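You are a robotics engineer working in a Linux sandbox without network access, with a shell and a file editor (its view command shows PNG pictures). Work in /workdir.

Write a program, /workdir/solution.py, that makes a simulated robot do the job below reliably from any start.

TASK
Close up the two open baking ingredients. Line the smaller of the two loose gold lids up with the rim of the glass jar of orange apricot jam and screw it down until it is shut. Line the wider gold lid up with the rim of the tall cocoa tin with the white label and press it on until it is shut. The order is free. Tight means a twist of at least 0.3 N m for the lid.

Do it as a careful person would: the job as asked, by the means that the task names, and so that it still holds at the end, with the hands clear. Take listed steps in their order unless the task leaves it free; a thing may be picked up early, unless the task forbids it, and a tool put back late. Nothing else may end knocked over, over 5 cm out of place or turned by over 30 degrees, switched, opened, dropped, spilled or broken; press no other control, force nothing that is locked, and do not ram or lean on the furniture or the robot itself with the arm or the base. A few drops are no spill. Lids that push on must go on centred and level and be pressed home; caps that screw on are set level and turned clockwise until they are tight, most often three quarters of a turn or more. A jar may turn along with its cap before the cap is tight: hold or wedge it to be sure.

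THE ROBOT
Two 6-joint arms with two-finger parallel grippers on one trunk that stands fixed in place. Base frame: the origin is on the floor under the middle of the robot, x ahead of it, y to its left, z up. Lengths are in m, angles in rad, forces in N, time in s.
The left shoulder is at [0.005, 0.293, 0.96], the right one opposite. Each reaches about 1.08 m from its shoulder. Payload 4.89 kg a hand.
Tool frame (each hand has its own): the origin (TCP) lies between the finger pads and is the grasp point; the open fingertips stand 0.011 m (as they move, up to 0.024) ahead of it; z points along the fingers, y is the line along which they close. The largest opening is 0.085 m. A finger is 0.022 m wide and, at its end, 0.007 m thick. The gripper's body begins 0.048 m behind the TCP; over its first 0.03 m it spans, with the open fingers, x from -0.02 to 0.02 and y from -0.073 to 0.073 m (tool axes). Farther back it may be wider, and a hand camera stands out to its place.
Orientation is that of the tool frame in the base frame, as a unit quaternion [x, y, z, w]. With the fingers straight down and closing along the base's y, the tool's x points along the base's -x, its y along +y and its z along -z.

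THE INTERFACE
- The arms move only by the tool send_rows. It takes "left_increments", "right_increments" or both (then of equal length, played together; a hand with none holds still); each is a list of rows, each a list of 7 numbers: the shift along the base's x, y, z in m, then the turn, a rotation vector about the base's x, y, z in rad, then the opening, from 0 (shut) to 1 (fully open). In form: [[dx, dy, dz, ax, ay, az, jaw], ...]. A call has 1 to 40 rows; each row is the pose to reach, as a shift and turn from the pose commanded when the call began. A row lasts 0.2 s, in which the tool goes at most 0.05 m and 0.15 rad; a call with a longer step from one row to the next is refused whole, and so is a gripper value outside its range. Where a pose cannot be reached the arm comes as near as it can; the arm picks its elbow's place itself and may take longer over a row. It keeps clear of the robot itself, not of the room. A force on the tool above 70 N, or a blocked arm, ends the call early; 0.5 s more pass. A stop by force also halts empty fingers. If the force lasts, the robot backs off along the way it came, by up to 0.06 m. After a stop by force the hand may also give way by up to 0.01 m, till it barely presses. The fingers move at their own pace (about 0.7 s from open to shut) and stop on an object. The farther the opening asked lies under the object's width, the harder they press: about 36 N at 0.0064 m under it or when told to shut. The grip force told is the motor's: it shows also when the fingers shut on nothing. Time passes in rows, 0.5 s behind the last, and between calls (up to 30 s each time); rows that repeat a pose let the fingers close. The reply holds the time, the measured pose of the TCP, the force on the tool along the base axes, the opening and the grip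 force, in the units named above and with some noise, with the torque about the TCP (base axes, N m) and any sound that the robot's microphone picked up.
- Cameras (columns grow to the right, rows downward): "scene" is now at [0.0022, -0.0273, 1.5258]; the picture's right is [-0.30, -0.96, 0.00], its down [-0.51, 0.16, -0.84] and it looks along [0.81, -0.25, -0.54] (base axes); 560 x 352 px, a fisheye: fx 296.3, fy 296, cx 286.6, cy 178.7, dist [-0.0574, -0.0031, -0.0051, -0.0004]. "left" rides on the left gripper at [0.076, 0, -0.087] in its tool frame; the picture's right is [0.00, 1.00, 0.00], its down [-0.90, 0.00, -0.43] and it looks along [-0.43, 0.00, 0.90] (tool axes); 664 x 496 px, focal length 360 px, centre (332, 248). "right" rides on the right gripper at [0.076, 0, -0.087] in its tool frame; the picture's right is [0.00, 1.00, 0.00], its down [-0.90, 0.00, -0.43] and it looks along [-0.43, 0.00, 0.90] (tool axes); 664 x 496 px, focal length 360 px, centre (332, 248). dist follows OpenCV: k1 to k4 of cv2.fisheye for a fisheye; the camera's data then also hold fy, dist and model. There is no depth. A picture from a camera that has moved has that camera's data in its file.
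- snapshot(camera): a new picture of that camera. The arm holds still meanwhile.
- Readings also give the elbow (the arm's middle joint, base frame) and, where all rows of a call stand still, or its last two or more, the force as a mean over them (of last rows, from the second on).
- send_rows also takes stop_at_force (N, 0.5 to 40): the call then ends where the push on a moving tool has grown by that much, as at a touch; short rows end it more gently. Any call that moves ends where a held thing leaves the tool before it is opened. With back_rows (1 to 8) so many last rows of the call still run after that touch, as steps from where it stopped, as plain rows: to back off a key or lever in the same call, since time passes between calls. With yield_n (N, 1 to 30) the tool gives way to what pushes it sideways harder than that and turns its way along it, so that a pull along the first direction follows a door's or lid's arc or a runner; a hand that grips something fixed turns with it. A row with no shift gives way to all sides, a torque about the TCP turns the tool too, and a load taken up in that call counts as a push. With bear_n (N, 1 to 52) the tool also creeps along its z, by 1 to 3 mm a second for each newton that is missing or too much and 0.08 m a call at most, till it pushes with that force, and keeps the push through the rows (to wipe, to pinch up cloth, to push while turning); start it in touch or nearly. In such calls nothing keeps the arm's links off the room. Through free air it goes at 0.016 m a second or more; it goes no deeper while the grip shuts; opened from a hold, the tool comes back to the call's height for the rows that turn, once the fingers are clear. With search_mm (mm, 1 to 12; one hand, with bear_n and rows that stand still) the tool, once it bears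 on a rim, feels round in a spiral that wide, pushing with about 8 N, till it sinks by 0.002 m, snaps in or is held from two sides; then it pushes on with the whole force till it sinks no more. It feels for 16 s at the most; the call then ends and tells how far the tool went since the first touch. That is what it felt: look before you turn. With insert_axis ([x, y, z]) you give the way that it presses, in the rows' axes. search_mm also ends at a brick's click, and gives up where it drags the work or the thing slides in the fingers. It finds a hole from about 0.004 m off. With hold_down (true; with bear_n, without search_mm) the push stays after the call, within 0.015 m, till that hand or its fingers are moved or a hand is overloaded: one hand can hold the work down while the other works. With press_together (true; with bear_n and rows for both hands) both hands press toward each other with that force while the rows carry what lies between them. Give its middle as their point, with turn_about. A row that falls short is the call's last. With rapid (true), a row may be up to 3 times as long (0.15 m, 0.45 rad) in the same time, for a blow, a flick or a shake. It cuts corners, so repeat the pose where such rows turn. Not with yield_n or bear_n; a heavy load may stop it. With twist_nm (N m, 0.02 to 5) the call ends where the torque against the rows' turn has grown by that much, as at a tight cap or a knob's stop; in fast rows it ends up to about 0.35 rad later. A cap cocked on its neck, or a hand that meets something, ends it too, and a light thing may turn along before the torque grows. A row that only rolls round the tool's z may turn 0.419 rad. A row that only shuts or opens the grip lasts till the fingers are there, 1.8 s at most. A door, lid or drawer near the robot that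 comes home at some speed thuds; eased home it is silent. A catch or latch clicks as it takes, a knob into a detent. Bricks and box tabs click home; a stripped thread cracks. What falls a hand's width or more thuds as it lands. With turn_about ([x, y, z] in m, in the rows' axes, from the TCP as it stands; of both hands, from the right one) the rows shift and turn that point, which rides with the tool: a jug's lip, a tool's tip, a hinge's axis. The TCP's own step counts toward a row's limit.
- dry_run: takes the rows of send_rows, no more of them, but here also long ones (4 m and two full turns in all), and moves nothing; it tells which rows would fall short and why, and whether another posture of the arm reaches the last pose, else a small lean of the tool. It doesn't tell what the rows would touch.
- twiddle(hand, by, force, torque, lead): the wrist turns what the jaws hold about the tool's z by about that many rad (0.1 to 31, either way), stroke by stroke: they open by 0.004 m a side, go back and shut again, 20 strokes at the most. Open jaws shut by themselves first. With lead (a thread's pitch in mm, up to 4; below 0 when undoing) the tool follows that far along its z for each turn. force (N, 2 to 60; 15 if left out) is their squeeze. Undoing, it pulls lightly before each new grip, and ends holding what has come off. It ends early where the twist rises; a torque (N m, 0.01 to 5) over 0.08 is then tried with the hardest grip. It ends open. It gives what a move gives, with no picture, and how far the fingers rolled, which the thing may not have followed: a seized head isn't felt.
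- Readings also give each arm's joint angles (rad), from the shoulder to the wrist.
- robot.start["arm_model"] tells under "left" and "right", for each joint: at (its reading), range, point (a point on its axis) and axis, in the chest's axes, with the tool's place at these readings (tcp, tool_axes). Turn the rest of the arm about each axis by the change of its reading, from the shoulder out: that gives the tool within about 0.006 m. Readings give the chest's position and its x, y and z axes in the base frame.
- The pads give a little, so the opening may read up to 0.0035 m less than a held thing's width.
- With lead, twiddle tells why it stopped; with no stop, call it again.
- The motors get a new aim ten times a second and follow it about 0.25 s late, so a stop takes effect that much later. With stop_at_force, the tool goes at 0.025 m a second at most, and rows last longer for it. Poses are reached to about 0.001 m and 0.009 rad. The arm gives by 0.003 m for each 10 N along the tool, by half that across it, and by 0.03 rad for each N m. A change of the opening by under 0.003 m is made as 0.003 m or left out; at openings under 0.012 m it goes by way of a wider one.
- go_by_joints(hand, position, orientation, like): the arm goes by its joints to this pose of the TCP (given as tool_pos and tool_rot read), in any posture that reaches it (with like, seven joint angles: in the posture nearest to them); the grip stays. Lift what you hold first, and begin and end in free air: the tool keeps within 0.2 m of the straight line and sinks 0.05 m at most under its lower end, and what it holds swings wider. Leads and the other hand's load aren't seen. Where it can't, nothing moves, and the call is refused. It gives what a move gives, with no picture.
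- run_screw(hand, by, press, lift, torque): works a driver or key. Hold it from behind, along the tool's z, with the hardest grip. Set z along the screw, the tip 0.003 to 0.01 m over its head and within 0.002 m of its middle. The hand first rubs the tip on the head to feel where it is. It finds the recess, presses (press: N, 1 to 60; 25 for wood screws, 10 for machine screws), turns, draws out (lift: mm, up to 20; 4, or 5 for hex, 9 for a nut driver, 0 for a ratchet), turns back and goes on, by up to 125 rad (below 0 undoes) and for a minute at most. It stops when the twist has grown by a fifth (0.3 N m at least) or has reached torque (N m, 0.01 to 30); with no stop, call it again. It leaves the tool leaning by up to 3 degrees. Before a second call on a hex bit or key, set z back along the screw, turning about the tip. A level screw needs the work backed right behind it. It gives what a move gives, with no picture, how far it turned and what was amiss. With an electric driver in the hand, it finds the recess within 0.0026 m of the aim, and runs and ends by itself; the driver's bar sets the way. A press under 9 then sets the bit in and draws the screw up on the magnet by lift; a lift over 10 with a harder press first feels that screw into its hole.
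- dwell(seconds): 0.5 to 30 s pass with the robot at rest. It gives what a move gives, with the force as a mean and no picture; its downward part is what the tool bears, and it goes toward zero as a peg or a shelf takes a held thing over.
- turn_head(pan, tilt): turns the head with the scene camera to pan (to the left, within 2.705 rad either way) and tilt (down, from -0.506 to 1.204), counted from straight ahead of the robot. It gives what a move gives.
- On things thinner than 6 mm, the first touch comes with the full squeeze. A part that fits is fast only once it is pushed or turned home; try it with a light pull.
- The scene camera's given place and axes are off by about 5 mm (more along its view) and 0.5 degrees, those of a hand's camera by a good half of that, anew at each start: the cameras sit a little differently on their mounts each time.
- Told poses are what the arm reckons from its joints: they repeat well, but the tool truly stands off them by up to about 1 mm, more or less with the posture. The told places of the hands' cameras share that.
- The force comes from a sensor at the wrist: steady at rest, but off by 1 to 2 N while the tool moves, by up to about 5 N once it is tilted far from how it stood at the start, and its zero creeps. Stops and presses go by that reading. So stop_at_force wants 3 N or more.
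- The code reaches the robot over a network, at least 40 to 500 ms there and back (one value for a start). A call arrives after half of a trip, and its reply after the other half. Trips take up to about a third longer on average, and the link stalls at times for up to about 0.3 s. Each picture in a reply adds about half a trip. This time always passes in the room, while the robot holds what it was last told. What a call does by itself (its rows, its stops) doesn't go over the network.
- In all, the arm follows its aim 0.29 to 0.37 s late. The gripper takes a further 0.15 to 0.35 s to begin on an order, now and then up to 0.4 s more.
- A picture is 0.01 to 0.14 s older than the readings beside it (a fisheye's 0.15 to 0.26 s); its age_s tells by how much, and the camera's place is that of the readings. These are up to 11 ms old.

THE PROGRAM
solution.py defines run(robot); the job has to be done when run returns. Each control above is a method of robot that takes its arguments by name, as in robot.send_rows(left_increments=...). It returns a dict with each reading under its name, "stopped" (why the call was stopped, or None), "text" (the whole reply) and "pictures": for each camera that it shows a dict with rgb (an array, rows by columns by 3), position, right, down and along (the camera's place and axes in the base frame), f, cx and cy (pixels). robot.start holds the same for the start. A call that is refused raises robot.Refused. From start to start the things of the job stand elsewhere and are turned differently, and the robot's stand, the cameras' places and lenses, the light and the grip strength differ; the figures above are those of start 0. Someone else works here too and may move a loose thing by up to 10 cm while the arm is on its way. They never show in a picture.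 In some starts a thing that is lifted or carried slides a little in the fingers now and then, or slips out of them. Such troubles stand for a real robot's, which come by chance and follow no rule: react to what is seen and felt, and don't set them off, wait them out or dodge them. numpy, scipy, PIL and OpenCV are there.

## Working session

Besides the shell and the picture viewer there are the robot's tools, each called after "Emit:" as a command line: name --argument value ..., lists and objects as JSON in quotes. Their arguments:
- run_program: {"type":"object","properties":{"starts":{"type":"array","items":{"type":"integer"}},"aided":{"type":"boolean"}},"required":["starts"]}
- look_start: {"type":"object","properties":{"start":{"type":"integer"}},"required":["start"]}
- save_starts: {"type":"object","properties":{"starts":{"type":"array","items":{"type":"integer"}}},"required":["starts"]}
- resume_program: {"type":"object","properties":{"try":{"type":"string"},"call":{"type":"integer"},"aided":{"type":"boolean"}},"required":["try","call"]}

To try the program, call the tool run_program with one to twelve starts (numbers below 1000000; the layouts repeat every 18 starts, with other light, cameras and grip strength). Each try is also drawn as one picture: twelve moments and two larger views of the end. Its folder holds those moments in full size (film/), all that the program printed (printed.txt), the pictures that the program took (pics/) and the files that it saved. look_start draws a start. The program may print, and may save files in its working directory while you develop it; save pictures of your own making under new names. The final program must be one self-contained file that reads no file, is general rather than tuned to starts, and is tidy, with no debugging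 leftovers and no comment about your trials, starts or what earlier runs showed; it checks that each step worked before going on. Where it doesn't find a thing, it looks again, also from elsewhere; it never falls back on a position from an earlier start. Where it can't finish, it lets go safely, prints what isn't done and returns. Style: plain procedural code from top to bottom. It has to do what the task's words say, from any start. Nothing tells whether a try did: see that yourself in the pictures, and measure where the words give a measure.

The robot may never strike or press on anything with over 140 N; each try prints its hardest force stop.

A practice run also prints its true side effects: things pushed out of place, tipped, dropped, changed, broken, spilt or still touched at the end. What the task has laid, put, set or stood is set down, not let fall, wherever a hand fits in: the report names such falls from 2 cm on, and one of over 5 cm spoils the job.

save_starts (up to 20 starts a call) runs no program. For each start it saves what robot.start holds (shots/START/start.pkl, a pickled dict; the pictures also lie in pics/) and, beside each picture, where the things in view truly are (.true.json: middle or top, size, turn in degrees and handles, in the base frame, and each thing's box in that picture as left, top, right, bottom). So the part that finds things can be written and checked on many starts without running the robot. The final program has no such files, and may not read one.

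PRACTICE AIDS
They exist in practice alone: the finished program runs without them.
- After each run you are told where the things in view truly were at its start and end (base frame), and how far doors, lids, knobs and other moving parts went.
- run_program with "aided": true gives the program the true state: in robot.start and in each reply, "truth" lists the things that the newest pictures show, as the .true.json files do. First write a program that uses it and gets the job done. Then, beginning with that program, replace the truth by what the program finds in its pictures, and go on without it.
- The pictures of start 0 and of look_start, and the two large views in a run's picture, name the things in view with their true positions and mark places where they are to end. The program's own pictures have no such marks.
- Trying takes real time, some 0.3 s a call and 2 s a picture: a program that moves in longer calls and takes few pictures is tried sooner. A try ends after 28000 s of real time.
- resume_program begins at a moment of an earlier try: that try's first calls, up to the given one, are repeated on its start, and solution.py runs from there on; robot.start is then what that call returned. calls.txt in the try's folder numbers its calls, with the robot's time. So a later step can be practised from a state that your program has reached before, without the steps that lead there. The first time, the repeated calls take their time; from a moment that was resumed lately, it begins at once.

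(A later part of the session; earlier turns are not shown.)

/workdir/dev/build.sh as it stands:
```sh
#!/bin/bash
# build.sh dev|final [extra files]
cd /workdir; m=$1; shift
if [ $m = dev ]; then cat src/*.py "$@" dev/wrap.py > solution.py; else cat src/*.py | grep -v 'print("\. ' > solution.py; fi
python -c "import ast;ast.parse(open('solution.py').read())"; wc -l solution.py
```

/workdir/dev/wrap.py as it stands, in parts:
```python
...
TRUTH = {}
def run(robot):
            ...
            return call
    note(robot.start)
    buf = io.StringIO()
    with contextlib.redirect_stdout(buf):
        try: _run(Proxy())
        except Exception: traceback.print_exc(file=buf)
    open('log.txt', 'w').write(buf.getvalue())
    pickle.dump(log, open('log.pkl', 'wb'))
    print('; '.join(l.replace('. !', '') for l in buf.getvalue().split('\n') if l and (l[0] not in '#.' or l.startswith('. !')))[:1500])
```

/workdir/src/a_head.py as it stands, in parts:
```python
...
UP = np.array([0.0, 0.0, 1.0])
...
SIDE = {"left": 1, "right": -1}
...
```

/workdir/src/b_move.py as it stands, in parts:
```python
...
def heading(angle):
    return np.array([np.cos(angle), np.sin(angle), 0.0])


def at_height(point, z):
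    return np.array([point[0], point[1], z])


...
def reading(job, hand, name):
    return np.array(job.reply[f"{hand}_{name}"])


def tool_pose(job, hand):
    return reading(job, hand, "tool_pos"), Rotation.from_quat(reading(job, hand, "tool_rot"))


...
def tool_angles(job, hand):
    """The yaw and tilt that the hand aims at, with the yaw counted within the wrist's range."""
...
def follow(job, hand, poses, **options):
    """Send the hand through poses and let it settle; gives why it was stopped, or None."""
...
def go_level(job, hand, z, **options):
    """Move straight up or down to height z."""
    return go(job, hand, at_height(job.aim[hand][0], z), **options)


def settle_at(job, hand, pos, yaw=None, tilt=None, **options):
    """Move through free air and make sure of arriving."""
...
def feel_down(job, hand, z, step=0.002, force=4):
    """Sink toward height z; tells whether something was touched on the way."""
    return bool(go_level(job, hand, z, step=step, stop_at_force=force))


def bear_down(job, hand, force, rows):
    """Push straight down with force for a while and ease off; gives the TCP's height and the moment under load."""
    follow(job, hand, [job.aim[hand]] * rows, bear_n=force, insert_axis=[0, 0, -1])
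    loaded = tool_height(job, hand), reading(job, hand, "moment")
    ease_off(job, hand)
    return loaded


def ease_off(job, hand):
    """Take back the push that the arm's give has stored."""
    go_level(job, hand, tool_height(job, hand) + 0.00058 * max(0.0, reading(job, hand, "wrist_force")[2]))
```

Emit:
run_program --starts '[48,49,50,51,52,53,54,55,56,57,58,59]'

```text
start 48: the program ran to its end; ended at 390 s after 155 calls; force stops 0; side effects: none; picture: runs/023_start48/film.png
truly, at the start (base frame, m): apricot jam jar middle [0.684, -0.411, 0.951], turned 30.0 degrees; cocoa tin middle [0.759, -0.036, 0.963], turned -103.0 degrees; lid middle [0.67, -0.09, 0.907], turned -90.0 degrees
truly, at the end (base frame, m): apricot jam jar middle [0.685, -0.409, 0.951], turned 29.0 degrees; cocoa tin middle [0.758, -0.036, 0.963], turned -103.0 degrees; lid middle [0.685, -0.409, 1.0], turned -17.0 degrees; lid middle [0.758, -0.036, 1.02], turned -85.0 degrees
truly, parts that move: top drawer slides from 0 (shut) to 475 (open) mm: 0 at the start, 0 to 0 on the way, 0 at the end; second drawer slides from 0 (shut) to 475 (open) mm: 0 at the start, 0 to 0 on the way, 0 at the end; left middle cupboard door turns from 0 (shut) to 108 (open) degrees: 0 at the start, 0 to 0 on the way, 0 at the end; right middle cupboard door turns from 0 (shut) to 108 (open) degrees: 0 at the start, 0 to 0 on the way, 0 at the end
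the cocoa tin is shut: its lid's top is 2.4 mm above the rim
the jam jar is shut: its lid turned 261 degrees and bore 0.51 N m

start 49: the program ran to its end; ended at 350 s after 154 calls; force stops 0; side effects: none; picture: runs/023_start49/film.png
truly, at the start (base frame, m): apricot jam jar middle [0.663, -0.336, 0.951], turned 153.0 degrees; cocoa tin middle [0.733, 0.233, 0.963], turned -80.0 degrees; lid middle [0.73, 0.13, 0.909], turned -90.0 degrees; lid middle [0.72, -0.04, 0.907], turned -90.0 degrees
truly, at the end (base frame, m): apricot jam jar middle [0.661, -0.337, 0.951], turned 153.0 degrees; cocoa tin middle [0.732, 0.233, 0.963], turned -80.0 degrees; lid middle [0.661, -0.337, 1.0], turned -2.0 degrees; lid middle [0.732, 0.233, 1.02], turned -74.0 degrees
truly, parts that move: top drawer slides from 0 (shut) to 475 (open) mm: 0 at the start, 0 to 0 on the way, 0 at the end; second drawer slides from 0 (shut) to 475 (open) mm: 0 at the start, 0 to 0 on the way, 0 at the end; left middle cupboard door turns from 0 (shut) to 108 (open) degrees: 0 at the start, 0 to 0 on the way, 0 at the end; right middle cupboard door turns from 0 (shut) to 108 (open) degrees: 0 at the start, 0 to 0 on the way, 0 at the end
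the cocoa tin is shut: its lid's top is 2.2 mm above the rim
the jam jar is shut: its lid turned 274 degrees and bore 0.52 N m

start 50: the program ran to its end; ended at 364 s after 164 calls; force stops 0; side effects: none; picture: runs/023_start50/film.png
truly, at the start (base frame, m): apricot jam jar middle [0.595, -0.154, 0.951], turned 93.0 degrees; cocoa tin middle [0.73, 0.02, 0.963], turned -90.0 degrees; lid middle [0.63, 0.13, 0.909], turned -90.0 degrees; lid middle [0.62, -0.04, 0.907], turned -90.0 degrees
truly, at the end (base frame, m): apricot jam jar middle [0.594, -0.153, 0.951], turned 92.0 degrees; cocoa tin middle [0.729, 0.022, 0.963], turned -90.0 degrees; lid middle [0.594, -0.153, 1.0], turned -28.0 degrees; lid middle [0.729, 0.022, 1.02], turned -86.0 degrees; teaspoon middle [0.834, -0.049, 0.942], turned 23.0 degrees
truly, parts that move: top drawer slides from 0 (shut) to 475 (open) mm: 0 at the start, 0 to 0 on the way, 0 at the end; second drawer slides from 0 (shut) to 475 (open) mm: 0 at the start, 0 to 0 on the way, 0 at the end; left middle cupboard door turns from 0 (shut) to 108 (open) degrees: 0 at the start, 0 to 0 on the way, 0 at the end
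the cocoa tin is shut: its lid's top is 2.8 mm above the rim
the jam jar is shut: its lid turned 275 degrees and bore 0.51 N m

start 51: the program ran to its end; ended at 985 s after 525 calls; force stops 0; side effects: none; picture: runs/023_start51/film.png
truly, at the start (base frame, m): apricot jam jar middle [0.703, -0.286, 0.951], turned -150.0 degrees; cocoa tin middle [0.743, -0.168, 0.963], turned -148.0 degrees; lid middle [0.68, 0.13, 0.909], turned -90.0 degrees; lid middle [0.67, -0.04, 0.907], turned -90.0 degrees
truly, at the end (base frame, m): apricot jam jar middle [0.703, -0.286, 0.951], turned -152.0 degrees; cocoa tin middle [0.742, -0.168, 0.963], turned -148.0 degrees; lid middle [0.703, -0.286, 1.0], turned -50.0 degrees; lid middle [0.742, -0.168, 1.02], turned -88.0 degrees
truly, parts that move: top drawer slides from 0 (shut) to 475 (open) mm: 0 at the start, 0 to 0 on the way, 0 at the end; second drawer slides from 0 (shut) to 475 (open) mm: 0 at the start, 0 to 0 on the way, 0 at the end; left middle cupboard door turns from 0 (shut) to 108 (open) degrees: 0 at the start, 0 to 0 on the way, 0 at the end; right middle cupboard door turns from 0 (shut) to 108 (open) degrees: 0 at the start, 0 to 0 on the way, 0 at the end
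setback: the wide lid needs a new grip
setback: the wide lid needs a new grip
setback: the wide lid does not go onto the rim
setback: the wide lid needs a new grip
the cocoa tin is shut: its lid's top is 2.7 mm above the rim
the jam jar is shut: its lid turned 264 degrees and bore 0.52 N m

start 52: the program ran to its end; ended at 372 s after 155 calls; force stops 0; side effects: none; picture: runs/023_start52/film.png
truly, at the start (base frame, m): apricot jam jar middle [0.648, -0.144, 0.951], turned 24.0 degrees; cocoa tin middle [0.804, -0.101, 0.963], turned 179.0 degrees; lid middle [0.73, 0.13, 0.909], turned -90.0 degrees; lid middle [0.72, -0.04, 0.907], turned -90.0 degrees
truly, at the end (base frame, m): apricot jam jar middle [0.649, -0.142, 0.951], turned 22.0 degrees; cocoa tin middle [0.804, -0.101, 0.963], turned 180.0 degrees; lid middle [0.649, -0.142, 1.0], turned 28.0 degrees; lid middle [0.804, -0.101, 1.02], turned -90.0 degrees
truly, parts that move: top drawer slides from 0 (shut) to 475 (open) mm: 0 at the start, 0 to 0 on the way, 0 at the end; second drawer slides from 0 (shut) to 475 (open) mm: 0 at the start, 0 to 0 on the way, 0 at the end; left middle cupboard door turns from 0 (shut) to 108 (open) degrees: 0 at the start, 0 to 0 on the way, 0 at the end
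the cocoa tin is shut: its lid's top is 2.1 mm above the rim
the jam jar is shut: its lid turned 262 degrees and bore 0.53 N m

start 53: the program ran to its end; ended at 337 s after 153 calls; force stops 0; side effects: none; picture: runs/023_start53/film.png
truly, at the start (base frame, m): apricot jam jar middle [0.679, -0.263, 0.951], turned -98.0 degrees; cocoa tin middle [0.78, 0.02, 0.963], turned -90.0 degrees; lid middle [0.68, 0.13, 0.909], turned -90.0 degrees; lid middle [0.67, -0.04, 0.907], turned -90.0 degrees
truly, at the end (base frame, m): apricot jam jar middle [0.68, -0.262, 0.951], turned -99.0 degrees; cocoa tin middle [0.78, 0.02, 0.963], turned -90.0 degrees; lid middle [0.68, -0.262, 1.0], turned -1.0 degrees; lid middle [0.78, 0.02, 1.02], turned -90.0 degrees
truly, parts that move: top drawer slides from 0 (shut) to 475 (open) mm: 0 at the start, 0 to 0 on the way, 0 at the end; second drawer slides from 0 (shut) to 475 (open) mm: 0 at the start, 0 to 0 on the way, 0 at the end; left middle cupboard door turns from 0 (shut) to 108 (open) degrees: 0 at the start, 0 to 0 on the way, 0 at the end
the cocoa tin is shut: its lid's top is 2.4 mm above the rim
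the jam jar is shut: its lid turned 260 degrees and bore 0.52 N m

start 54: the program ran to its end; ended at 343 s after 153 calls; force stops 0; side effects: none; picture: runs/023_start54/film.png
truly, at the start (base frame, m): apricot jam jar middle [0.775, -0.369, 0.951], turned 165.0 degrees; cocoa tin middle [0.78, 0.02, 0.963], turned -90.0 degrees; lid middle [0.68, 0.13, 0.909], turned -90.0 degrees; lid middle [0.67, -0.04, 0.907], turned -90.0 degrees
truly, at the end (base frame, m): apricot jam jar middle [0.774, -0.37, 0.951], turned 164.0 degrees; cocoa tin middle [0.78, 0.02, 0.963], turned -90.0 degrees; lid middle [0.78, 0.02, 1.02], turned -84.0 degrees; lid middle [0.774, -0.37, 1.0], turned -10.0 degrees
truly, parts that move: top drawer slides from 0 (shut) to 475 (open) mm: 0 at the start, 0 to 0 on the way, 0 at the end; second drawer slides from 0 (shut) to 475 (open) mm: 0 at the start, 0 to 0 on the way, 0 at the end; left middle cupboard door turns from 0 (shut) to 108 (open) degrees: 0 at the start, 0 to 0 on the way, 0 at the end
the cocoa tin is shut: its lid's top is 2.2 mm above the rim
the jam jar is shut: its lid turned 262 degrees and bore 0.51 N m

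start 55: the program ran to its end; ended at 362 s after 156 calls; force stops 0; side effects: none; picture: runs/023_start55/film.png
truly, at the start (base frame, m): apricot jam jar middle [0.598, -0.276, 0.951], turned -135.0 degrees; cocoa tin middle [0.563, -0.157, 0.963], turned 131.0 degrees; lid middle [0.63, 0.13, 0.909], turned -90.0 degrees; lid middle [0.62, -0.04, 0.907], turned -90.0 degrees
truly, at the end (base frame, m): apricot jam jar middle [0.597, -0.275, 0.951], turned -135.0 degrees; cocoa tin middle [0.562, -0.158, 0.963], turned 132.0 degrees; lid middle [0.597, -0.275, 1.0], turned -27.0 degrees; lid middle [0.562, -0.158, 1.02], turned -90.0 degrees; teaspoon middle [0.834, -0.049, 0.942], turned 23.0 degrees
truly, parts that move: top drawer slides from 0 (shut) to 475 (open) mm: 0 at the start, 0 to 0 on the way, 0 at the end; second drawer slides from 0 (shut) to 475 (open) mm: 0 at the start, 0 to 0 on the way, 0 at the end; left middle cupboard door turns from 0 (shut) to 108 (open) degrees: 0 at the start, 0 to 0 on the way, 0 at the end
the cocoa tin is shut: its lid's top is 2.8 mm above the rim
the jam jar is shut: its lid turned 262 degrees and bore 0.50 N m

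start 56: the program ran to its end; ended at 331 s after 156 calls; force stops 0; side effects: none; picture: runs/023_start56/film.png
truly, at the start (base frame, m): apricot jam jar middle [0.641, -0.208, 0.951], turned -17.0 degrees; cocoa tin middle [0.73, -0.03, 0.963], turned -90.0 degrees; lid middle [0.63, 0.08, 0.909], turned -90.0 degrees; lid middle [0.62, -0.09, 0.907], turned -90.0 degrees; side plate middle [0.858, 0.229, 0.916], turned -70.0 degrees; side plate middle [0.858, 0.23, 0.91], turned -90.0 degrees; pastry brush middle [0.862, 0.055, 0.906], turned 4.0 degrees; fruit cake middle [0.936, -0.25, 0.93]; cake tin middle [0.935, -0.25, 0.937], turned -90.0 degrees; small bowl middle [0.872, -0.083, 0.925], turned -90.0 degrees
truly, at the end (base frame, m): apricot jam jar middle [0.64, -0.208, 0.951], turned -17.0 degrees; cocoa tin middle [0.729, -0.03, 0.963], turned -89.0 degrees; lid middle [0.64, -0.208, 1.0], turned -24.0 degrees; lid middle [0.729, -0.03, 1.02], turned -84.0 degrees; teaspoon middle [0.834, -0.099, 0.942], turned 23.0 degrees; side plate middle [0.858, 0.229, 0.916], turned -70.0 degrees
truly, parts that move: top drawer slides from 0 (shut) to 475 (open) mm: 0 at the start, 0 to 0 on the way, 0 at the end; second drawer slides from 0 (shut) to 475 (open) mm: 0 at the start, 0 to 0 on the way, 0 at the end; left middle cupboard door turns from 0 (shut) to 108 (open) degrees: 0 at the start, 0 to 0 on the way, 0 at the end
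the cocoa tin is shut: its lid's top is 1.6 mm above the rim
the jam jar is shut: its lid turned 274 degrees and bore 0.53 N m

start 57: the program ran to its end; ended at 410 s after 161 calls; force stops 0; side effects: none; picture: runs/023_start57/film.png
truly, at the start (base frame, m): apricot jam jar middle [0.776, -0.223, 0.951], turned -69.0 degrees; cocoa tin middle [0.78, 0.02, 0.963], turned -90.0 degrees; lid middle [0.67, -0.04, 0.907], turned -90.0 degrees
truly, at the end (base frame, m): apricot jam jar middle [0.775, -0.223, 0.951], turned -70.0 degrees; cocoa tin middle [0.779, 0.02, 0.963], turned -90.0 degrees; lid middle [0.779, 0.02, 1.02], turned -90.0 degrees; lid middle [0.775, -0.223, 1.0], turned -13.0 degrees
truly, parts that move: top drawer slides from 0 (shut) to 475 (open) mm: 0 at the start, 0 to 0 on the way, 0 at the end; second drawer slides from 0 (shut) to 475 (open) mm: 0 at the start, 0 to 0 on the way, 0 at the end; left middle cupboard door turns from 0 (shut) to 108 (open) degrees: 0 at the start, 0 to 0 on the way, 0 at the end
the cocoa tin is shut: its lid's top is 1.7 mm above the rim
the jam jar is shut: its lid turned 274 degrees and bore 0.52 N m

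start 58: the program ran to its end; ended at 349 s after 161 calls; force stops 0; side effects: none; picture: runs/023_start58/film.png
truly, at the start (base frame, m): apricot jam jar middle [0.824, -0.192, 0.951], turned -13.0 degrees; cocoa tin middle [0.83, 0.02, 0.963], turned -90.0 degrees; lid middle [0.73, 0.13, 0.909], turned -90.0 degrees; side plate middle [0.958, 0.279, 0.916], turned -70.0 degrees; lid middle [0.72, -0.04, 0.907], turned -90.0 degrees; side plate middle [0.958, 0.28, 0.91], turned -90.0 degrees
truly, at the end (base frame, m): apricot jam jar middle [0.824, -0.193, 0.951], turned -14.0 degrees; cocoa tin middle [0.83, 0.02, 0.963], turned -90.0 degrees; lid middle [0.83, 0.02, 1.02], turned -95.0 degrees; lid middle [0.824, -0.193, 1.0], turned 5.0 degrees
truly, parts that move: top drawer slides from 0 (shut) to 475 (open) mm: 0 at the start, 0 to 0 on the way, 0 at the end; second drawer slides from 0 (shut) to 475 (open) mm: 0 at the start, 0 to 0 on the way, 0 at the end; left middle cupboard door turns from 0 (shut) to 108 (open) degrees: 0 at the start, 0 to 0 on the way, 0 at the end
the cocoa tin is shut: its lid's top is 2.1 mm above the rim
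the jam jar is shut: its lid turned 260 degrees and bore 0.51 N m

start 59: the program ran to its end; ended at 382 s after 155 calls; force stops 0; side effects: none; picture: runs/023_start59/film.png
truly, at the start (base frame, m): apricot jam jar middle [0.77, -0.224, 0.951], turned 151.0 degrees; cocoa tin middle [0.78, -0.03, 0.963], turned -90.0 degrees; lid middle [0.68, 0.08, 0.909], turned -90.0 degrees; lid middle [0.67, -0.09, 0.907], turned -90.0 degrees
truly, at the end (base frame, m): apricot jam jar middle [0.768, -0.223, 0.951], turned 151.0 degrees; cocoa tin middle [0.78, -0.03, 0.963], turned -91.0 degrees; lid middle [0.768, -0.223, 1.0], turned -17.0 degrees; lid middle [0.78, -0.03, 1.02], turned -85.0 degrees
truly, parts that move: top drawer slides from 0 (shut) to 475 (open) mm: 0 at the start, 0 to 0 on the way, 0 at the end; second drawer slides from 0 (shut) to 475 (open) mm: 0 at the start, 0 to 0 on the way, 0 at the end; left middle cupboard door turns from 0 (shut) to 108 (open) degrees: 0 at the start, 0 to 0 on the way, 0 at the end
the cocoa tin is shut: its lid's top is 2.4 mm above the rim
the jam jar is shut: its lid turned 274 degrees and bore 0.53 N m
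```

View /workdir/runs/023_start51/film.png

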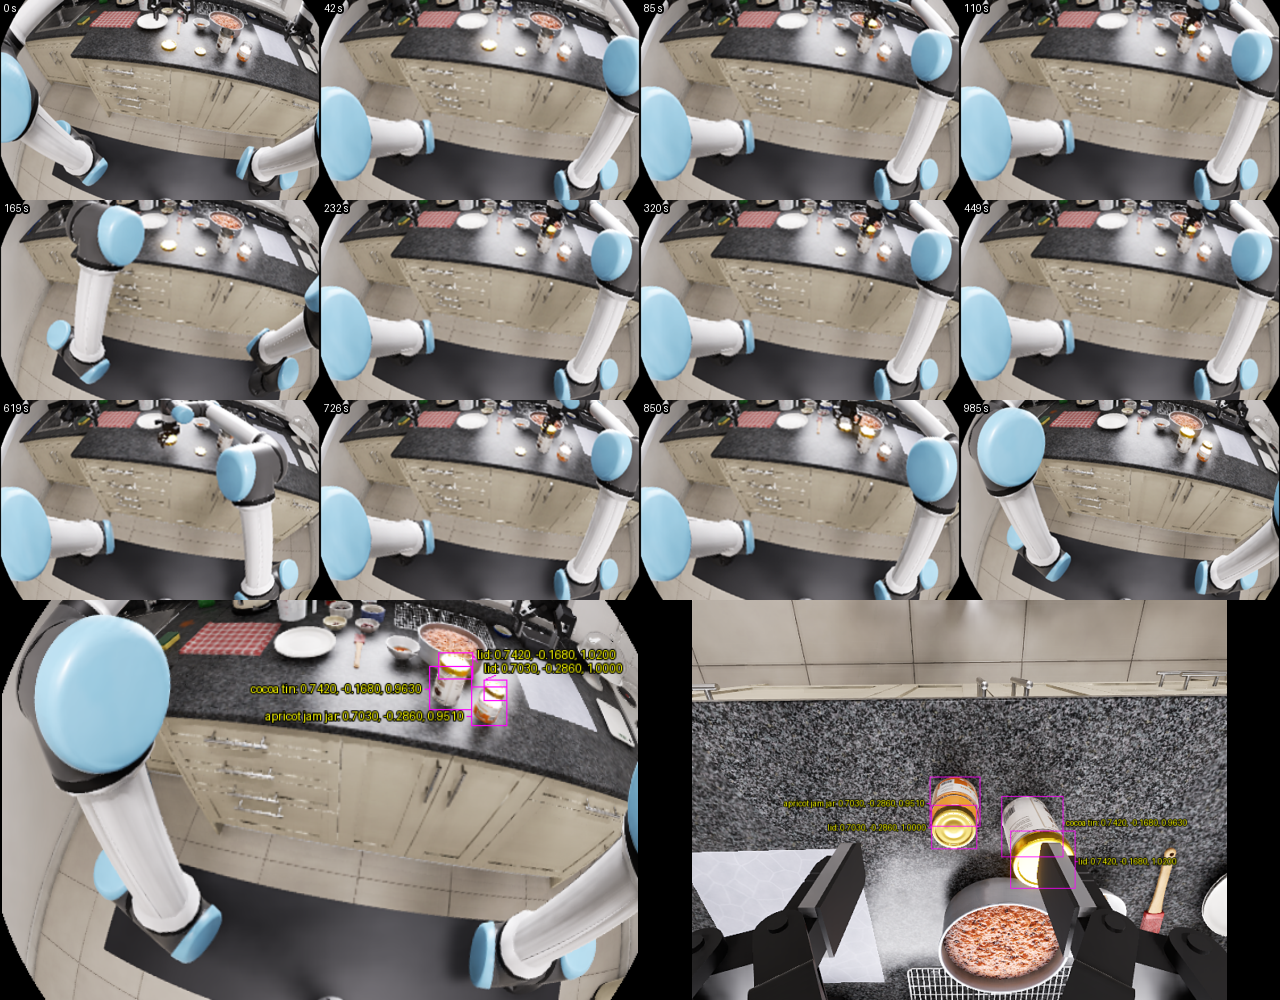

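```bash
cd /workdir && dev/build.sh dev
```

```text
984 solution.py
```

Emit:
run_program --starts '[51]' --aided true

```text
start 51: the program ran to its end; ended at 352 s after 164 calls; force stops 0; side effects: none; picture: runs/024_start51/film.png
truly, at the start (base frame, m): apricot jam jar middle [0.703, -0.286, 0.951], turned -150.0 degrees; cocoa tin middle [0.743, -0.168, 0.963], turned -148.0 degrees; lid middle [0.68, 0.13, 0.909], turned -90.0 degrees; lid middle [0.67, -0.04, 0.907], turned -90.0 degrees
truly, at the end (base frame, m): apricot jam jar middle [0.703, -0.286, 0.951], turned -152.0 degrees; cocoa tin middle [0.743, -0.169, 0.963], turned -147.0 degrees; lid middle [0.703, -0.286, 1.0], turned -51.0 degrees; lid middle [0.743, -0.169, 1.02], turned -88.0 degrees
truly, parts that move: top drawer slides from 0 (shut) to 475 (open) mm: 0 at the start, 0 to 0 on the way, 0 at the end; second drawer slides from 0 (shut) to 475 (open) mm: 0 at the start, 0 to 0 on the way, 0 at the end; left middle cupboard door turns from 0 (shut) to 108 (open) degrees: 0 at the start, 0 to 0 on the way, 0 at the end; right middle cupboard door turns from 0 (shut) to 108 (open) degrees: 0 at the start, 0 to 0 on the way, 0 at the end
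grasp 13 0.0845 -0.0; grip [-0.1 -0.1 -3.6] 0.0; slid [-1.2  0.3 -9.4] 0.68; seated 2 4.7 [-1.4  0.5]; pressed 1.0288; the cocoa tin is shut: its lid's top is 2.8 mm above the rim; grasp 7 0.0605 1.0; grip [-0.4  0.4  5.7] 0.0; seated 0 -2.0 [-0.7 -0.6]; hold 10; the jam jar is shut: its lid turned 262 degrees and bore 0.52 N m
```

```bash
cd /workdir && sed -n '28,60p' runs/023_start51/calls.txt | cut -c1-220 | head -14; grep -E "caught|seated|slid|!grip|setback" runs/020_start1/log.txt | head -12
```

```text
28 57.4 s snapshot
29 59.1 s send_rows
30 65.7 s send_rows
31 65.8 s snapshot
32 67.1 s send_rows
33 70.5 s send_rows
34 74.0 s send_rows
35 76.4 s send_rows
36 76.5 s snapshot
37 79.3 s send_rows
38 82.5 s send_rows
39 82.6 s snapshot
40 82.9 s snapshot
41 84.8 s send_rows
. !grip [ 0.5  0.1 -3.6] 0.0
. caught 12.4 [ 0.4 -0.2  0. ] [-21. -11.   0.]
. caught 7.3 [-0.6  0.1  0. ] [19.  0. -0.]
. caught 11.0 [ 0.1 -1.1  0. ] [16. 27. -0.]
. caught 12.4 [-0.1  0.9  0. ] [-7. -1.  0.]
. caught 12.1 [-1.2 -0.6  0. ] [16. 19. -0.]
. caught 12.5 [-1.1  1.2  0. ] [ -3. -21.   0.]
. caught 12.3 [0.7 0.  0. ] [-39.   7.   0.]
. caught 11.8 [-1.1  0.4  0. ] [27. -6.  0.]
. !seated 8 -1.3 [0.5 0.3]
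. !grip [0.  1.  5.9] 0.0
. !seated 0 -0.9 [-0.2 -0.3]
```

```bash
cd /workdir && ls runs/023_start51/pics | grep png | wc -l; ls runs/023_start51/pics | sed -n '1,6p' | tr '\n' ' '; grep snapshot runs/023_start51/calls.txt | awk '{printf "%s@%d ", $1, $2}'; echo; cat dev/show.py; grep -E "caught|seated|slid|!grip|setback|pic.*check_grip" runs/024_start51/log.txt | head -12 | cut -c1-150
```

```text
142
000_left.json 000_left.png 000_right.json 000_right.png 000_scene.json 000_scene.png 3@6 5@9 7@13 9@15 11@19 13@23 16@32 18@36 20@39 22@42 24@45 26@49 28@57 31@65 36@76 39@82 40@82 46@92 52@100 58@108 64@116 74@147 76@151 78@155 80@157 82@161 84@164 87@172 89@176 91@179 93@182 95@185 97@189 99@195 102@204 107@214 110@220 111@220 115@228 121@237 127@245 133@253 139@261 145@269 151@277 157@285 163@293 169@301 175@309 181@317 187@325 193@333 203@364 205@368 207@372 209@374 211@378 213@382 216@389 218@393 220@396 222@399 224@403 226@406 228@412 231@421 236@431 239@437 240@437 246@447 252@455 258@462 264@470 270@478 276@485 282@493 288@501 294@509 300@517 306@525 312@532 318@540 324@548 330@561 332@565 334@568 336@571 338@574 340@578 343@586 345@589 347@593 349@595 351@599 353@603 355@608 356@608 365@638 367@642 369@646 371@648 373@652 375@656 378@663 380@667 382@671 384@673 386@677 388@680 390@687 393@696 398@706 401@712 402@712 408@723 414@732 420@739 427@751 437@774 439@778 441@782 443@784 445@788 447@792 450@799 452@803 454@807 456@809 458@813 460@816 463@831 466@840 471@847 474@853 476@854 477@854 483@865 488@876 496@905 
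import sys,pickle,cv2,numpy as np
out,cols,sc=sys.argv[1],int(sys.argv[2]),float(sys.argv[3]); ims=[]
for a in sys.argv[4:]:
    run,tags=a.split(':'); L=pickle.load(open(f'runs/{run}/log.pkl','rb'))
    for t in tags.split(','):
        es=[L[int(t)]] if t.isdigit() else [e for e in L if e['tag']==t]
        for e in es:
            i=cv2.resize(e['pic']['rgb'][:,:,::-1].copy(),None,fx=sc,fy=sc,interpolation=cv2.INTER_AREA)
            cv2.putText(i,f"{run} {e['tag']} {e['hand']}",(4,14),0,0.45,(0,255,0),1); ims.append(i)
while len(ims)%cols: ims.append(np.zeros_like(ims[0]))
cv2.imwrite(out,np.vstack([np.hstack(ims[k:k+cols]) for k in range(0,len(ims),cols)]))
. !grip [-0.1 -0.1 -3.6] 0.0
#40 pic16 check_grip<put_on<close_tin<at ('wide', 0.708, -0.229, 1.135, 5) ('tin', 0.743, -0.168, 0.963, 0)
. !slid [-1.2  0.3 -9.4] 0.68
#46 pic17 check_grip<seat_lid<put_on<clo ('wide', 0.743, -0.167, 1.035, 1) ('tin', 0.743, -0.168, 0.963, 0)
. caught 12.2 [-0.  0.  0.] [-34. -16.   0.]
#52 pic18 check_grip<seat_lid<put_on<clo ('wide', 0.742, -0.167, 1.035, 0) ('tin', 0.743, -0.168, 0.963, 0)
. caught 11.8 [-1.2 -0.6  0. ] [  3. -27.   0.]
#58 pic19 check_grip<seat_lid<put_on<clo ('wide', 0.743, -0.168, 1.028, 0) ('tin', 0.743, -0.168, 0.963, 0)
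. !seated 2 4.7 [-1.4  0.5]
. !grip [-0.4  0.4  5.7] 0.0
#115 pic38 check_grip<put_on<close_jar<at ('small', 0.677, -0.223, 1.099, 4) ('jar', 0.703, -0.286, 0.951, 0)
#121 pic39 check_grip<seat_lid<put_on<clo ('small', 0.703, -0.287, 1.003, 0) ('jar', 0.703, -0.286, 0.952, 0)
```

```bash
cd /workdir && ls runs/023_start51/pics | grep png | sed -n '30,50p' | tr '\n' ' '; cat runs/023_start51/pics/$(ls runs/023_start51/pics | grep json | sed -n 40p) | tr -d ' \n' | cut -c1-600; python - <<'E'
import cv2,glob,numpy as np
f=sorted(glob.glob('runs/023_start51/pics/*.png'))[3:]
snaps=[int(l.split()[0]) for l in open('runs/023_start51/calls.txt') if 'snapshot' in l]
print(len(f),len(snaps))
ims=[]
for n in (107,111,115,121,133,193,236,246,258,324,420,427):
    im=cv2.imread(f[snaps.index(n)])[130:470,150:510].copy(); cv2.putText(im,str(n),(4,18),0,0.6,(0,255,0),2); ims.append(im)
cv2.imwrite('dev/v51.png',np.vstack([np.hstack(ims[i:i+4]) for i in (0,4,8)]))
E
```

```text
106_left.png 109_right.png 112_right.png 114_right.png 116_right.png 119_right.png 121_right.png 123_right.png 127_right.png 133_right.png 137_right.png 138_right.png 142_right.png 149_right.png 156_right.png 162_right.png 169_right.png 175_right.png 182_right.png 188_right.png 195_right.png {"position":[0.7423,-0.1679,1.2272],"right":[0.871,-0.4913,0.0005],"down":[-0.4577,-0.811,0.3645],"along":[-0.1787,-0.3177,-0.9311],"f":359.5,"cx":332.0,"cy":248.0,"age_s":0.115}
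139 139
```

View /workdir/dev/v51.png

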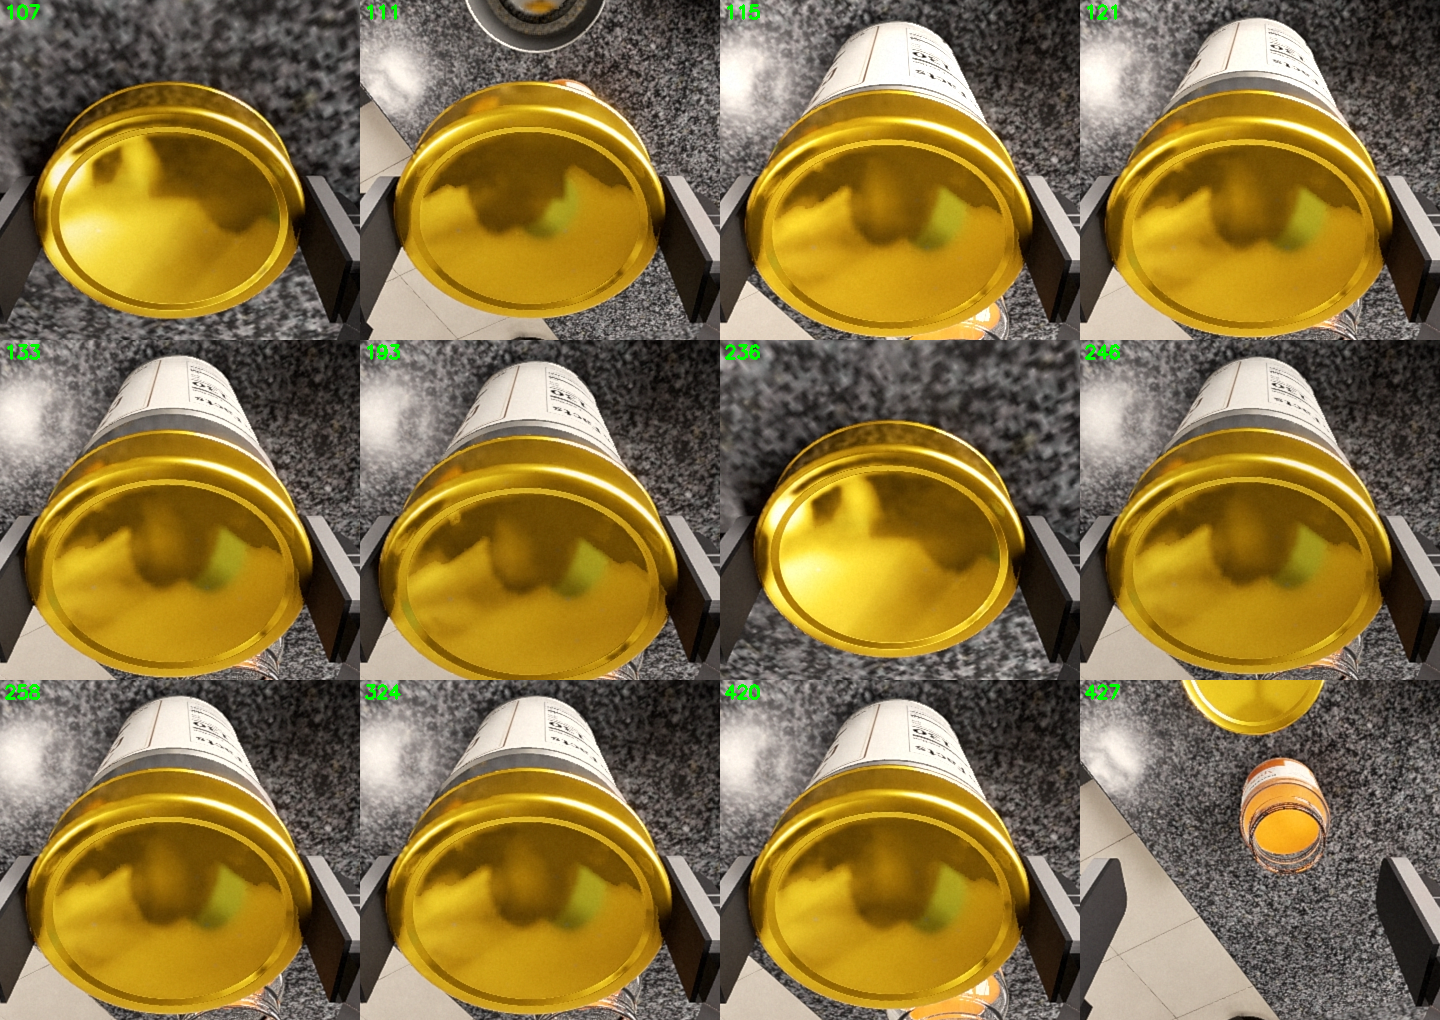

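```bash
cd /workdir && cat > dev/x_scan.py <<'E'


def run(robot):
    job = SimpleNamespace(robot=robot, reply=robot.start, jaw={"left": 1.0, "right": 0.0}, held={"left": None, "right": "wide"})
    job.aim = {hand: tool_pose(job, hand) for hand in SIDE}
    base = job.aim["right"][0].copy()
    print("base", base, np.degrees(tool_angles(job, "right")))
    hover = base + 0.004 * UP
    for dy in (0, 1, -1, 2, -2):
        out = []
        for dx in (-2, -1, 0, 1, 2):
            go_level(job, "right", hover[2], step=0.005)
            settle_at(job, "right", hover + [dx * 1e-3, dy * 1e-3, 0])
            un = reading(job, "right", "moment")
            feel_down(job, "right", base[2] - 0.012)
            h, m = bear_down(job, "right", 7, rows=4)
            p = (tool_pose(job, "right")[0] - base) * 1e3
            s = np.cross(UP, m - un) / 7 * 1e3
            out.append("(%.1f,%.1f) z%.1f s%d,%d" % (p[0], p[1], (h - base[2]) * 1e3, s[0], s[1]))
        print(" | ".join(out))
    robot.snapshot(camera="right")
E
dev/build.sh dev dev/x_scan.py; sed -i 's/\[:1500\])/[:3000])/' dev/wrap.py; dev/build.sh dev dev/x_scan.py
```

```text
1005 solution.py
1005 solution.py
```

Emit:
resume_program --try "023_start51" --call 246 --aided true

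```text
start 51: the program ran to its end; ended at 620 s after 126 calls; force stops 0; side effects: cocoa/cap is still touched; picture: runs/025_start51/film.png
truly, at the start (base frame, m): apricot jam jar middle [0.703, -0.286, 0.951], turned -150.0 degrees; cocoa tin middle [0.743, -0.168, 0.963], turned -148.0 degrees; lid middle [0.68, 0.13, 0.909], turned -90.0 degrees; lid middle [0.67, -0.04, 0.907], turned -90.0 degrees
truly, at the end (base frame, m): apricot jam jar middle [0.703, -0.286, 0.951], turned -150.0 degrees; cocoa tin middle [0.743, -0.168, 0.963], turned -148.0 degrees; lid middle [0.745, -0.17, 1.043], turned -89.0 degrees; lid middle [0.67, -0.04, 0.907], turned -90.0 degrees; teaspoon middle [0.884, -0.049, 0.942], turned 23.0 degrees; small bowl middle [0.922, -0.033, 0.925], turned -90.0 degrees; fruit cake middle [0.986, -0.2, 0.93]; cake tin middle [0.985, -0.2, 0.937], turned -90.0 degrees; pastry brush middle [0.912, 0.105, 0.906], turned 4.0 degrees; cherry dish middle [1.072, 0.095, 0.915], turned -90.0 degrees
truly, parts that move: top drawer slides from 0 (shut) to 475 (open) mm: 0 at the start, 0 to 0 on the way, 0 at the end; second drawer slides from 0 (shut) to 475 (open) mm: 0 at the start, 0 to 0 on the way, 0 at the end; left middle cupboard door turns from 0 (shut) to 108 (open) degrees: 0 at the start, 0 to 0 on the way, 0 at the end
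base [ 0.7433 -0.1683  1.0352] [-122.20233693   -0.2111932 ]; (-1.6,-0.3) z-1.1 s37,-11 | (-1.5,0.3) z-1.2 s17,-17 | (-0.1,0.4) z-1.0 s-1,-38 | (1.0,-0.3) z-1.2 s-4,11 | (1.9,0.0) z-1.1 s-11,-21; (-1.7,1.1) z-0.9 s22,-20 | (-1.3,1.1) z-0.9 s10,-24 | (0.3,1.0) z-1.0 s-12,-7 | (1.0,1.2) z-0.7 s9,-45 | (2.2,1.4) z-1.0 s-22,-34; (-1.8,-1.2) z-0.9 s15,-8 | (-1.3,-1.1) z-1.1 s0,37 | (-0.2,-0.6) z-14.3 s-2,2 | (0.9,-1.5) z-0.9 s-28,-5 | (1.9,-1.2) z-0.6 s10,-1; (-1.7,1.9) z-1.0 s8,-19 | (-0.9,2.0) z-0.9 s-8,-30 | (0.2,1.9) z-1.1 s-18,-4 | (1.0,2.1) z-1.1 s-14,-22 | (2.0,2.5) z-0.8 s-9,15; (-1.9,-2.1) z-1.0 s8,32 | (-0.7,-1.6) z-1.2 s-2,24 | (-0.1,-2.1) z-0.9 s-18,5 | (0.8,-1.8) z-1.1 s-34,-4 | (1.5,-2.4) z0.5 s-15,27
```

```bash
cd /workdir && grep -l search_mm runs/*/solution.py | tr '\n' ' '; grep -h -i -E "search|spiral|felt" runs/0{03,04,05,06,07,08,09,10}*/{printed,log}.txt 2>/dev/null | cut -c1-420 | head -14
```

```text
runs/015_start0/solution.py runs/015_start1/solution.py runs/015_start10/solution.py 
```

```bash
cd /workdir && grep -n -B12 -A8 search_mm runs/015_start1/solution.py | cut -c1-170 | head -60; grep -h "search_mm" runs/015_start*/log.txt | sed -e 's/, /,/g' | cut -c1-330 | head -12
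```

```text
612-    else:
613-        tilt = fit_held_lid(job, hand, take_view(job, hand))[1]
614-        put = choose_yaw(job, hand, grip_point(lid, seat), tilt, (lid, vessel), tool_angles(job, hand)[0])
615-    view = look_down_on(job, hand, job.places[vessel], put)
616-    mouth = fit_mouth(view, vessel, job.places[vessel])
617-    if mouth is None:
618-        raise Setback(f"{TITLE[vessel]} is no longer where it was")
619-    job.places[vessel] = mouth
620-    home = lower_lid(job, hand, mouth + SEAT[lid] * UP, put, view)
621-    height = tool_pose(job, hand)[0][2]
622-    print(". down", round((height - home) * 1e3, 1))
623-    if height > home + SEAT_SLACK[lid]:
624:        height = bear_down(job, hand, 10, rows=3, search_mm=4)
625-        print(". searched", round((height - home) * 1e3, 1))
626-    if height > home + SEAT_SLACK[lid]:
627-        raise Setback(f"{TITLE[lid]} does not go onto the rim")
628-    let_go(job, hand)
629-    job.places[lid] = mouth + SEAT[lid] * UP
630-
631-
632-# ---------------------------------------------------------------- closing the tin
#122 t256.2 bear_down<put_on<close_jar r bear_n=10,search_mm=4 p[0.7718,-0.364,1.015] F[-3.5,-0.3,7.4] M[-0.28,0.19,-0.01] w0.0605/35.3 ['the right tool went since the first touch: [-0.0009,0.0047,-0.0039]']
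#131 t239.0 bear_down<put_on<close_jar r bear_n=10,search_mm=4 p[0.5971,-0.28,1.0144] F[-1.5,0.0,-0.2] M[-0.03,-0.22,0.01] w0.0612/36.4 ['the right tool went since the first touch: [-0.0009,-0.0003,-0.0123]','stopped in row 4 (right hand): it sank and bears again,or is held from two sides']
```

```bash
cd /workdir && cat > dev/x_scan.py <<'E'


def run(robot):
    job = SimpleNamespace(robot=robot, reply=robot.start, jaw={"left": 1.0, "right": 0.0}, held={"left": None, "right": "wide"})
    job.aim = {hand: tool_pose(job, hand) for hand in SIDE}
    base = job.aim["right"][0].copy()
    hover = base + 0.004 * UP
    centre = np.array([-0.2, -0.6, 0]) * 1e-3
    for k, r in enumerate((1, 1.5, 2, 3, 1, 1.5, 2, 3, 1, 2)):
        go_level(job, "right", hover[2], step=0.005)
        settle_at(job, "right", hover + centre + r * 1e-3 * heading(2.4 * k))
        feel_down(job, "right", base[2] - 0.016)
        t = job.reply["time_s"]; p0 = (tool_pose(job, "right")[0] - base) * 1e3
        follow(job, "right", [job.aim["right"]] * 3, bear_n=8, insert_axis=[0, 0, -1], search_mm=4)
        p = (tool_pose(job, "right")[0] - base) * 1e3
        F = reading(job, "right", "wrist_force"); stop = job.reply["stopped"]; t = job.reply["time_s"] - t
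        ease_off(job, "right")
        robot.snapshot(camera="right")
        print(r, p0.round(1), p.round(1), F, round(t), str(stop)[30:90], TRUTH["tin"]["centre"], TRUTH["wide"]["centre"][2], TRUTH["wide"].get("tilt"), "\n")
        if p[2] < -6: centre = at_height(p * 1e-3, 0)
E
dev/build.sh dev dev/x_scan.py
```

```text
1004 solution.py
```

Emit:
resume_program --try "023_start51" --call 246 --aided true

```text
start 51: the program ran to its end; ended at 674 s after 60 calls; force stops 0; side effects: cocoa/cap is still touched; picture: runs/026_start51/film.png
truly, at the start (base frame, m): apricot jam jar middle [0.703, -0.286, 0.951], turned -150.0 degrees; cocoa tin middle [0.743, -0.168, 0.963], turned -148.0 degrees; lid middle [0.68, 0.13, 0.909], turned -90.0 degrees; lid middle [0.67, -0.04, 0.907], turned -90.0 degrees
truly, at the end (base frame, m): apricot jam jar middle [0.703, -0.286, 0.951], turned -150.0 degrees; cocoa tin middle [0.729, -0.166, 0.963], turned -145.0 degrees; lid middle [0.737, -0.161, 1.055], turned -87.0 degrees; lid middle [0.67, -0.04, 0.907], turned -90.0 degrees; small bowl middle [0.922, -0.033, 0.925], turned -90.0 degrees; fruit cake middle [0.986, -0.2, 0.93]; cake tin middle [0.985, -0.2, 0.937], turned -90.0 degrees; pastry brush middle [0.912, 0.105, 0.906], turned 4.0 degrees; cherry dish middle [1.072, 0.095, 0.915], turned -90.0 degrees
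1 [ 1.  -0.9 -0.6] [ 2.2  2.3 -2. ] [0.1 1.2 8.5] 17  [0.743, -0.168, 0.963] 1.035 2 ; 1.5 [-1.2  0.7 -1. ] [ -4.1   3.4 -14.6] [-1.5 -4.3  8. ] 19  [0.739, -0.165, 0.964] 1.022 1 ; 2 [-4.1  2.7 -1.2] [-6.8  0.3 -1.8] [-0.1  2.8  7.7] 17  [0.737, -0.165, 0.965] 1.034 2 ; 3 [-2.   5.3  2.8] [-1.   5.2  2.4] [ 0.  -0.4  7.3] 17  [0.734, -0.162, 0.963] 1.043 3 ; 1 [-4.9  3.2  3.1] [-5.2  3.   2.6] [ 0.3 -0.9  6.6] 17  [0.733, -0.164, 0.963] 1.051 3 ; 1.5 [-3.2  3.1  3. ] [-3.5  3.4  2.5] [-0.4 -0.4  6.4] 17  [0.73, -0.163, 0.964] 1.051 3 ; 2 [-4.9  5.3  3. ] [-5.4  5.1  2.8] [1.8 1.1 8.3] 17  [0.73, -0.162, 0.963] 1.051 3 ; 3 [-5.5  0.5  2.8] [-6.5  3.3  1.8] [-1.  -1.4  8.7] 17  [0.728, -0.161, 0.965] 1.055 3 ; 1 [-3.3  4.1  3.2] [-1.7  4.7  2.5] [-0.8  0.3  8.6] 17  [0.73, -0.163, 0.963] 1.056 3 ; 2 [-6.1  4.7  2.7] [-6.2  5.6  2.6] [ 0.5 -0.7  7.5] 17  [0.729, -0.166, 0.963] 1.055 3
```

```bash
cd /workdir && cat > dev/x_scan.py <<'E'


def run(robot):
    job = SimpleNamespace(robot=robot, reply=robot.start, jaw={"left": 1.0, "right": 0.0}, held={"left": None, "right": "wide"})
    job.aim = {hand: tool_pose(job, hand) for hand in SIDE}
    base = job.aim["right"][0].copy() + [-0.0002, -0.0006, 0]
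    yaw = tool_angles(job, "right")[0]
    hover = base + 0.004 * UP
    for turn in (0, 8.5, -5.5, -14):
        out = []
        for k in range(8):
            go_level(job, "right", hover[2], step=0.005)
            settle_at(job, "right", hover + 0.0007 * heading(k * 3 * np.pi / 4), yaw + np.radians(turn))
            feel_down(job, "right", base[2] - 0.008)
            h, m = bear_down(job, "right", 7, rows=2)
            p = (tool_pose(job, "right")[0] - base) * 1e3
            out.append("(%.1f,%.1f)%.0f" % (p[0], p[1], (h - base[2]) * 1e3))
        robot.snapshot(camera="right")
        print(turn, " ".join(out), TRUTH["tin"]["centre"], {k: v for k, v in TRUTH["wide"].items() if "turn" in k or "yaw" in k})
E
dev/build.sh dev dev/x_scan.py
```

```text
1003 solution.py
```

Emit:
resume_program --try "023_start51" --call 246 --aided true

```text
start 51: the program ran to its end; ended at 674 s after 164 calls; force stops 0; side effects: cocoa/cap is still touched; picture: runs/027_start51/film.png
truly, at the start (base frame, m): apricot jam jar middle [0.703, -0.286, 0.951], turned -150.0 degrees; cocoa tin middle [0.743, -0.168, 0.963], turned -148.0 degrees; lid middle [0.68, 0.13, 0.909], turned -90.0 degrees; lid middle [0.67, -0.04, 0.907], turned -90.0 degrees
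truly, at the end (base frame, m): apricot jam jar middle [0.703, -0.286, 0.951], turned -150.0 degrees; cocoa tin middle [0.743, -0.168, 0.963], turned -147.0 degrees; lid middle [0.743, -0.168, 1.021], turned -102.0 degrees; lid middle [0.67, -0.04, 0.907], turned -90.0 degrees; small bowl middle [0.922, -0.033, 0.925], turned -90.0 degrees; fruit cake middle [0.986, -0.2, 0.93]; cake tin middle [0.985, -0.2, 0.937], turned -90.0 degrees; pastry brush middle [0.912, 0.105, 0.906], turned 4.0 degrees; cherry dish middle [1.072, 0.095, 0.915], turned -90.0 degrees
0 (0.0,-0.4)-1 (-0.8,0.2)-5 (0.2,-0.3)-1 (0.1,0.5)-1 (-0.6,-0.2)-1 (0.5,-0.9)-1 (0.0,0.8)-1 (-0.6,-0.1)-1 [0.743, -0.168, 0.963] {'yaw': -88.0}; 8.5 (1.0,0.2)-1 (0.0,-0.1)-13 (-0.4,0.0)-15 (0.3,0.2)-15 (-0.7,0.2)-15 (0.3,-0.7)-15 (0.1,0.3)-15 (-0.4,-0.5)-15 [0.743, -0.168, 0.963] {'yaw': -80.0}; -5.5 (0.7,0.0)-1 (-0.1,1.0)-1 (0.0,-0.9)-1 (0.8,1.0)-1 (-1.0,-0.3)-1 (0.9,-0.3)-1 (-0.4,0.4)-15 (-0.4,-0.4)-1 [0.743, -0.168, 0.963] {'yaw': -94.0}; -14 (0.5,0.1)-6 (-0.6,0.7)-15 (0.6,-0.7)-1 (0.0,0.5)-15 (-1.0,0.3)-15 (0.8,-1.1)-13 (0.1,0.1)-15 (-0.6,0.3)-15 [0.743, -0.168, 0.963] {'yaw': -102.0}
```

```bash
cd /workdir && cat > dev/t26.py <<'E'
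import numpy as np, itertools
S = 0.25 * np.array(list(itertools.product(range(-16, 17), range(-16, 17))))
D = np.linalg.norm(S - S[:, None], axis=2)
def sim(lo, hi, floor, kap, disc, scale, err, n=300, seed=0):
    rng = np.random.default_rng(seed); K = (D < disc).astype(np.float32); out = []
    for _ in range(n):
        a = rng.uniform(0, 7); c = err * np.array([np.cos(a), np.sin(a)]); ph = rng.uniform(0, 22.5)
        odds = (1 + (S**2).sum(1) / scale**2)**-2.5
        for k in range(15):
            p = S[(K @ odds.astype(np.float32)).argmax()] + rng.uniform(-.5, .5, 2)
            mis = abs((ph + 7.5 * k) % 22.5 - 11.25)
            if np.linalg.norm(p - c) < np.interp(mis, [0, 8, 11.25], [0.95, 0.3, 0.2]): break
            t = np.arctan2(*(c - p)[::-1]) + rng.vonmises(0, 1.9); s = np.array([np.cos(t), np.sin(t)])
            ap = np.linalg.norm(S - p, axis=1)
            odds = odds * np.clip((ap - lo) / (hi - lo), floor, 1) * np.exp(kap * (S - p) @ s / (ap + .1)); odds /= odds.max()
        else: k = 15
        out.append(k)
    return '%.1f/%2.0f%%' % (np.mean(out), 100 * np.mean(np.array(out) == 15))
for P in [(.5, 1, .02, 1.1, .8, 1.5), (0, 1, .25, 1.9, .7, 1.5), (0, 1, .1, 1.9, .8, 2), (0, 1, .25, 1.9, 1, 2.5), (0, 1.2, .1, 1.9, 1, 2)]:
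    print(P, [sim(*P, e) for e in (0.3, 0.8, 1.5, 2.5, 3.5)])
E
python dev/t26.py
```

```text
(0.5, 1, 0.02, 1.1, 0.8, 1.5) ['1.6/ 2%', '3.6/ 4%', '4.7/ 7%', '6.9/ 9%', '8.4/15%']
(0, 1, 0.25, 1.9, 0.7, 1.5) ['0.9/ 0%', '2.1/ 0%', '3.8/ 0%', '5.6/ 1%', '7.3/ 4%']
(0, 1, 0.1, 1.9, 0.8, 2) ['1.4/ 0%', '2.4/ 0%', '3.7/ 1%', '5.1/ 0%', '7.0/ 1%']
(0, 1, 0.25, 1.9, 1, 2.5) ['1.7/ 1%', '2.6/ 0%', '3.5/ 1%', '5.2/ 1%', '6.4/ 2%']
(0, 1.2, 0.1, 1.9, 1, 2) ['1.4/ 0%', '2.6/ 1%', '3.7/ 0%', '5.3/ 0%', '6.4/ 2%']
```

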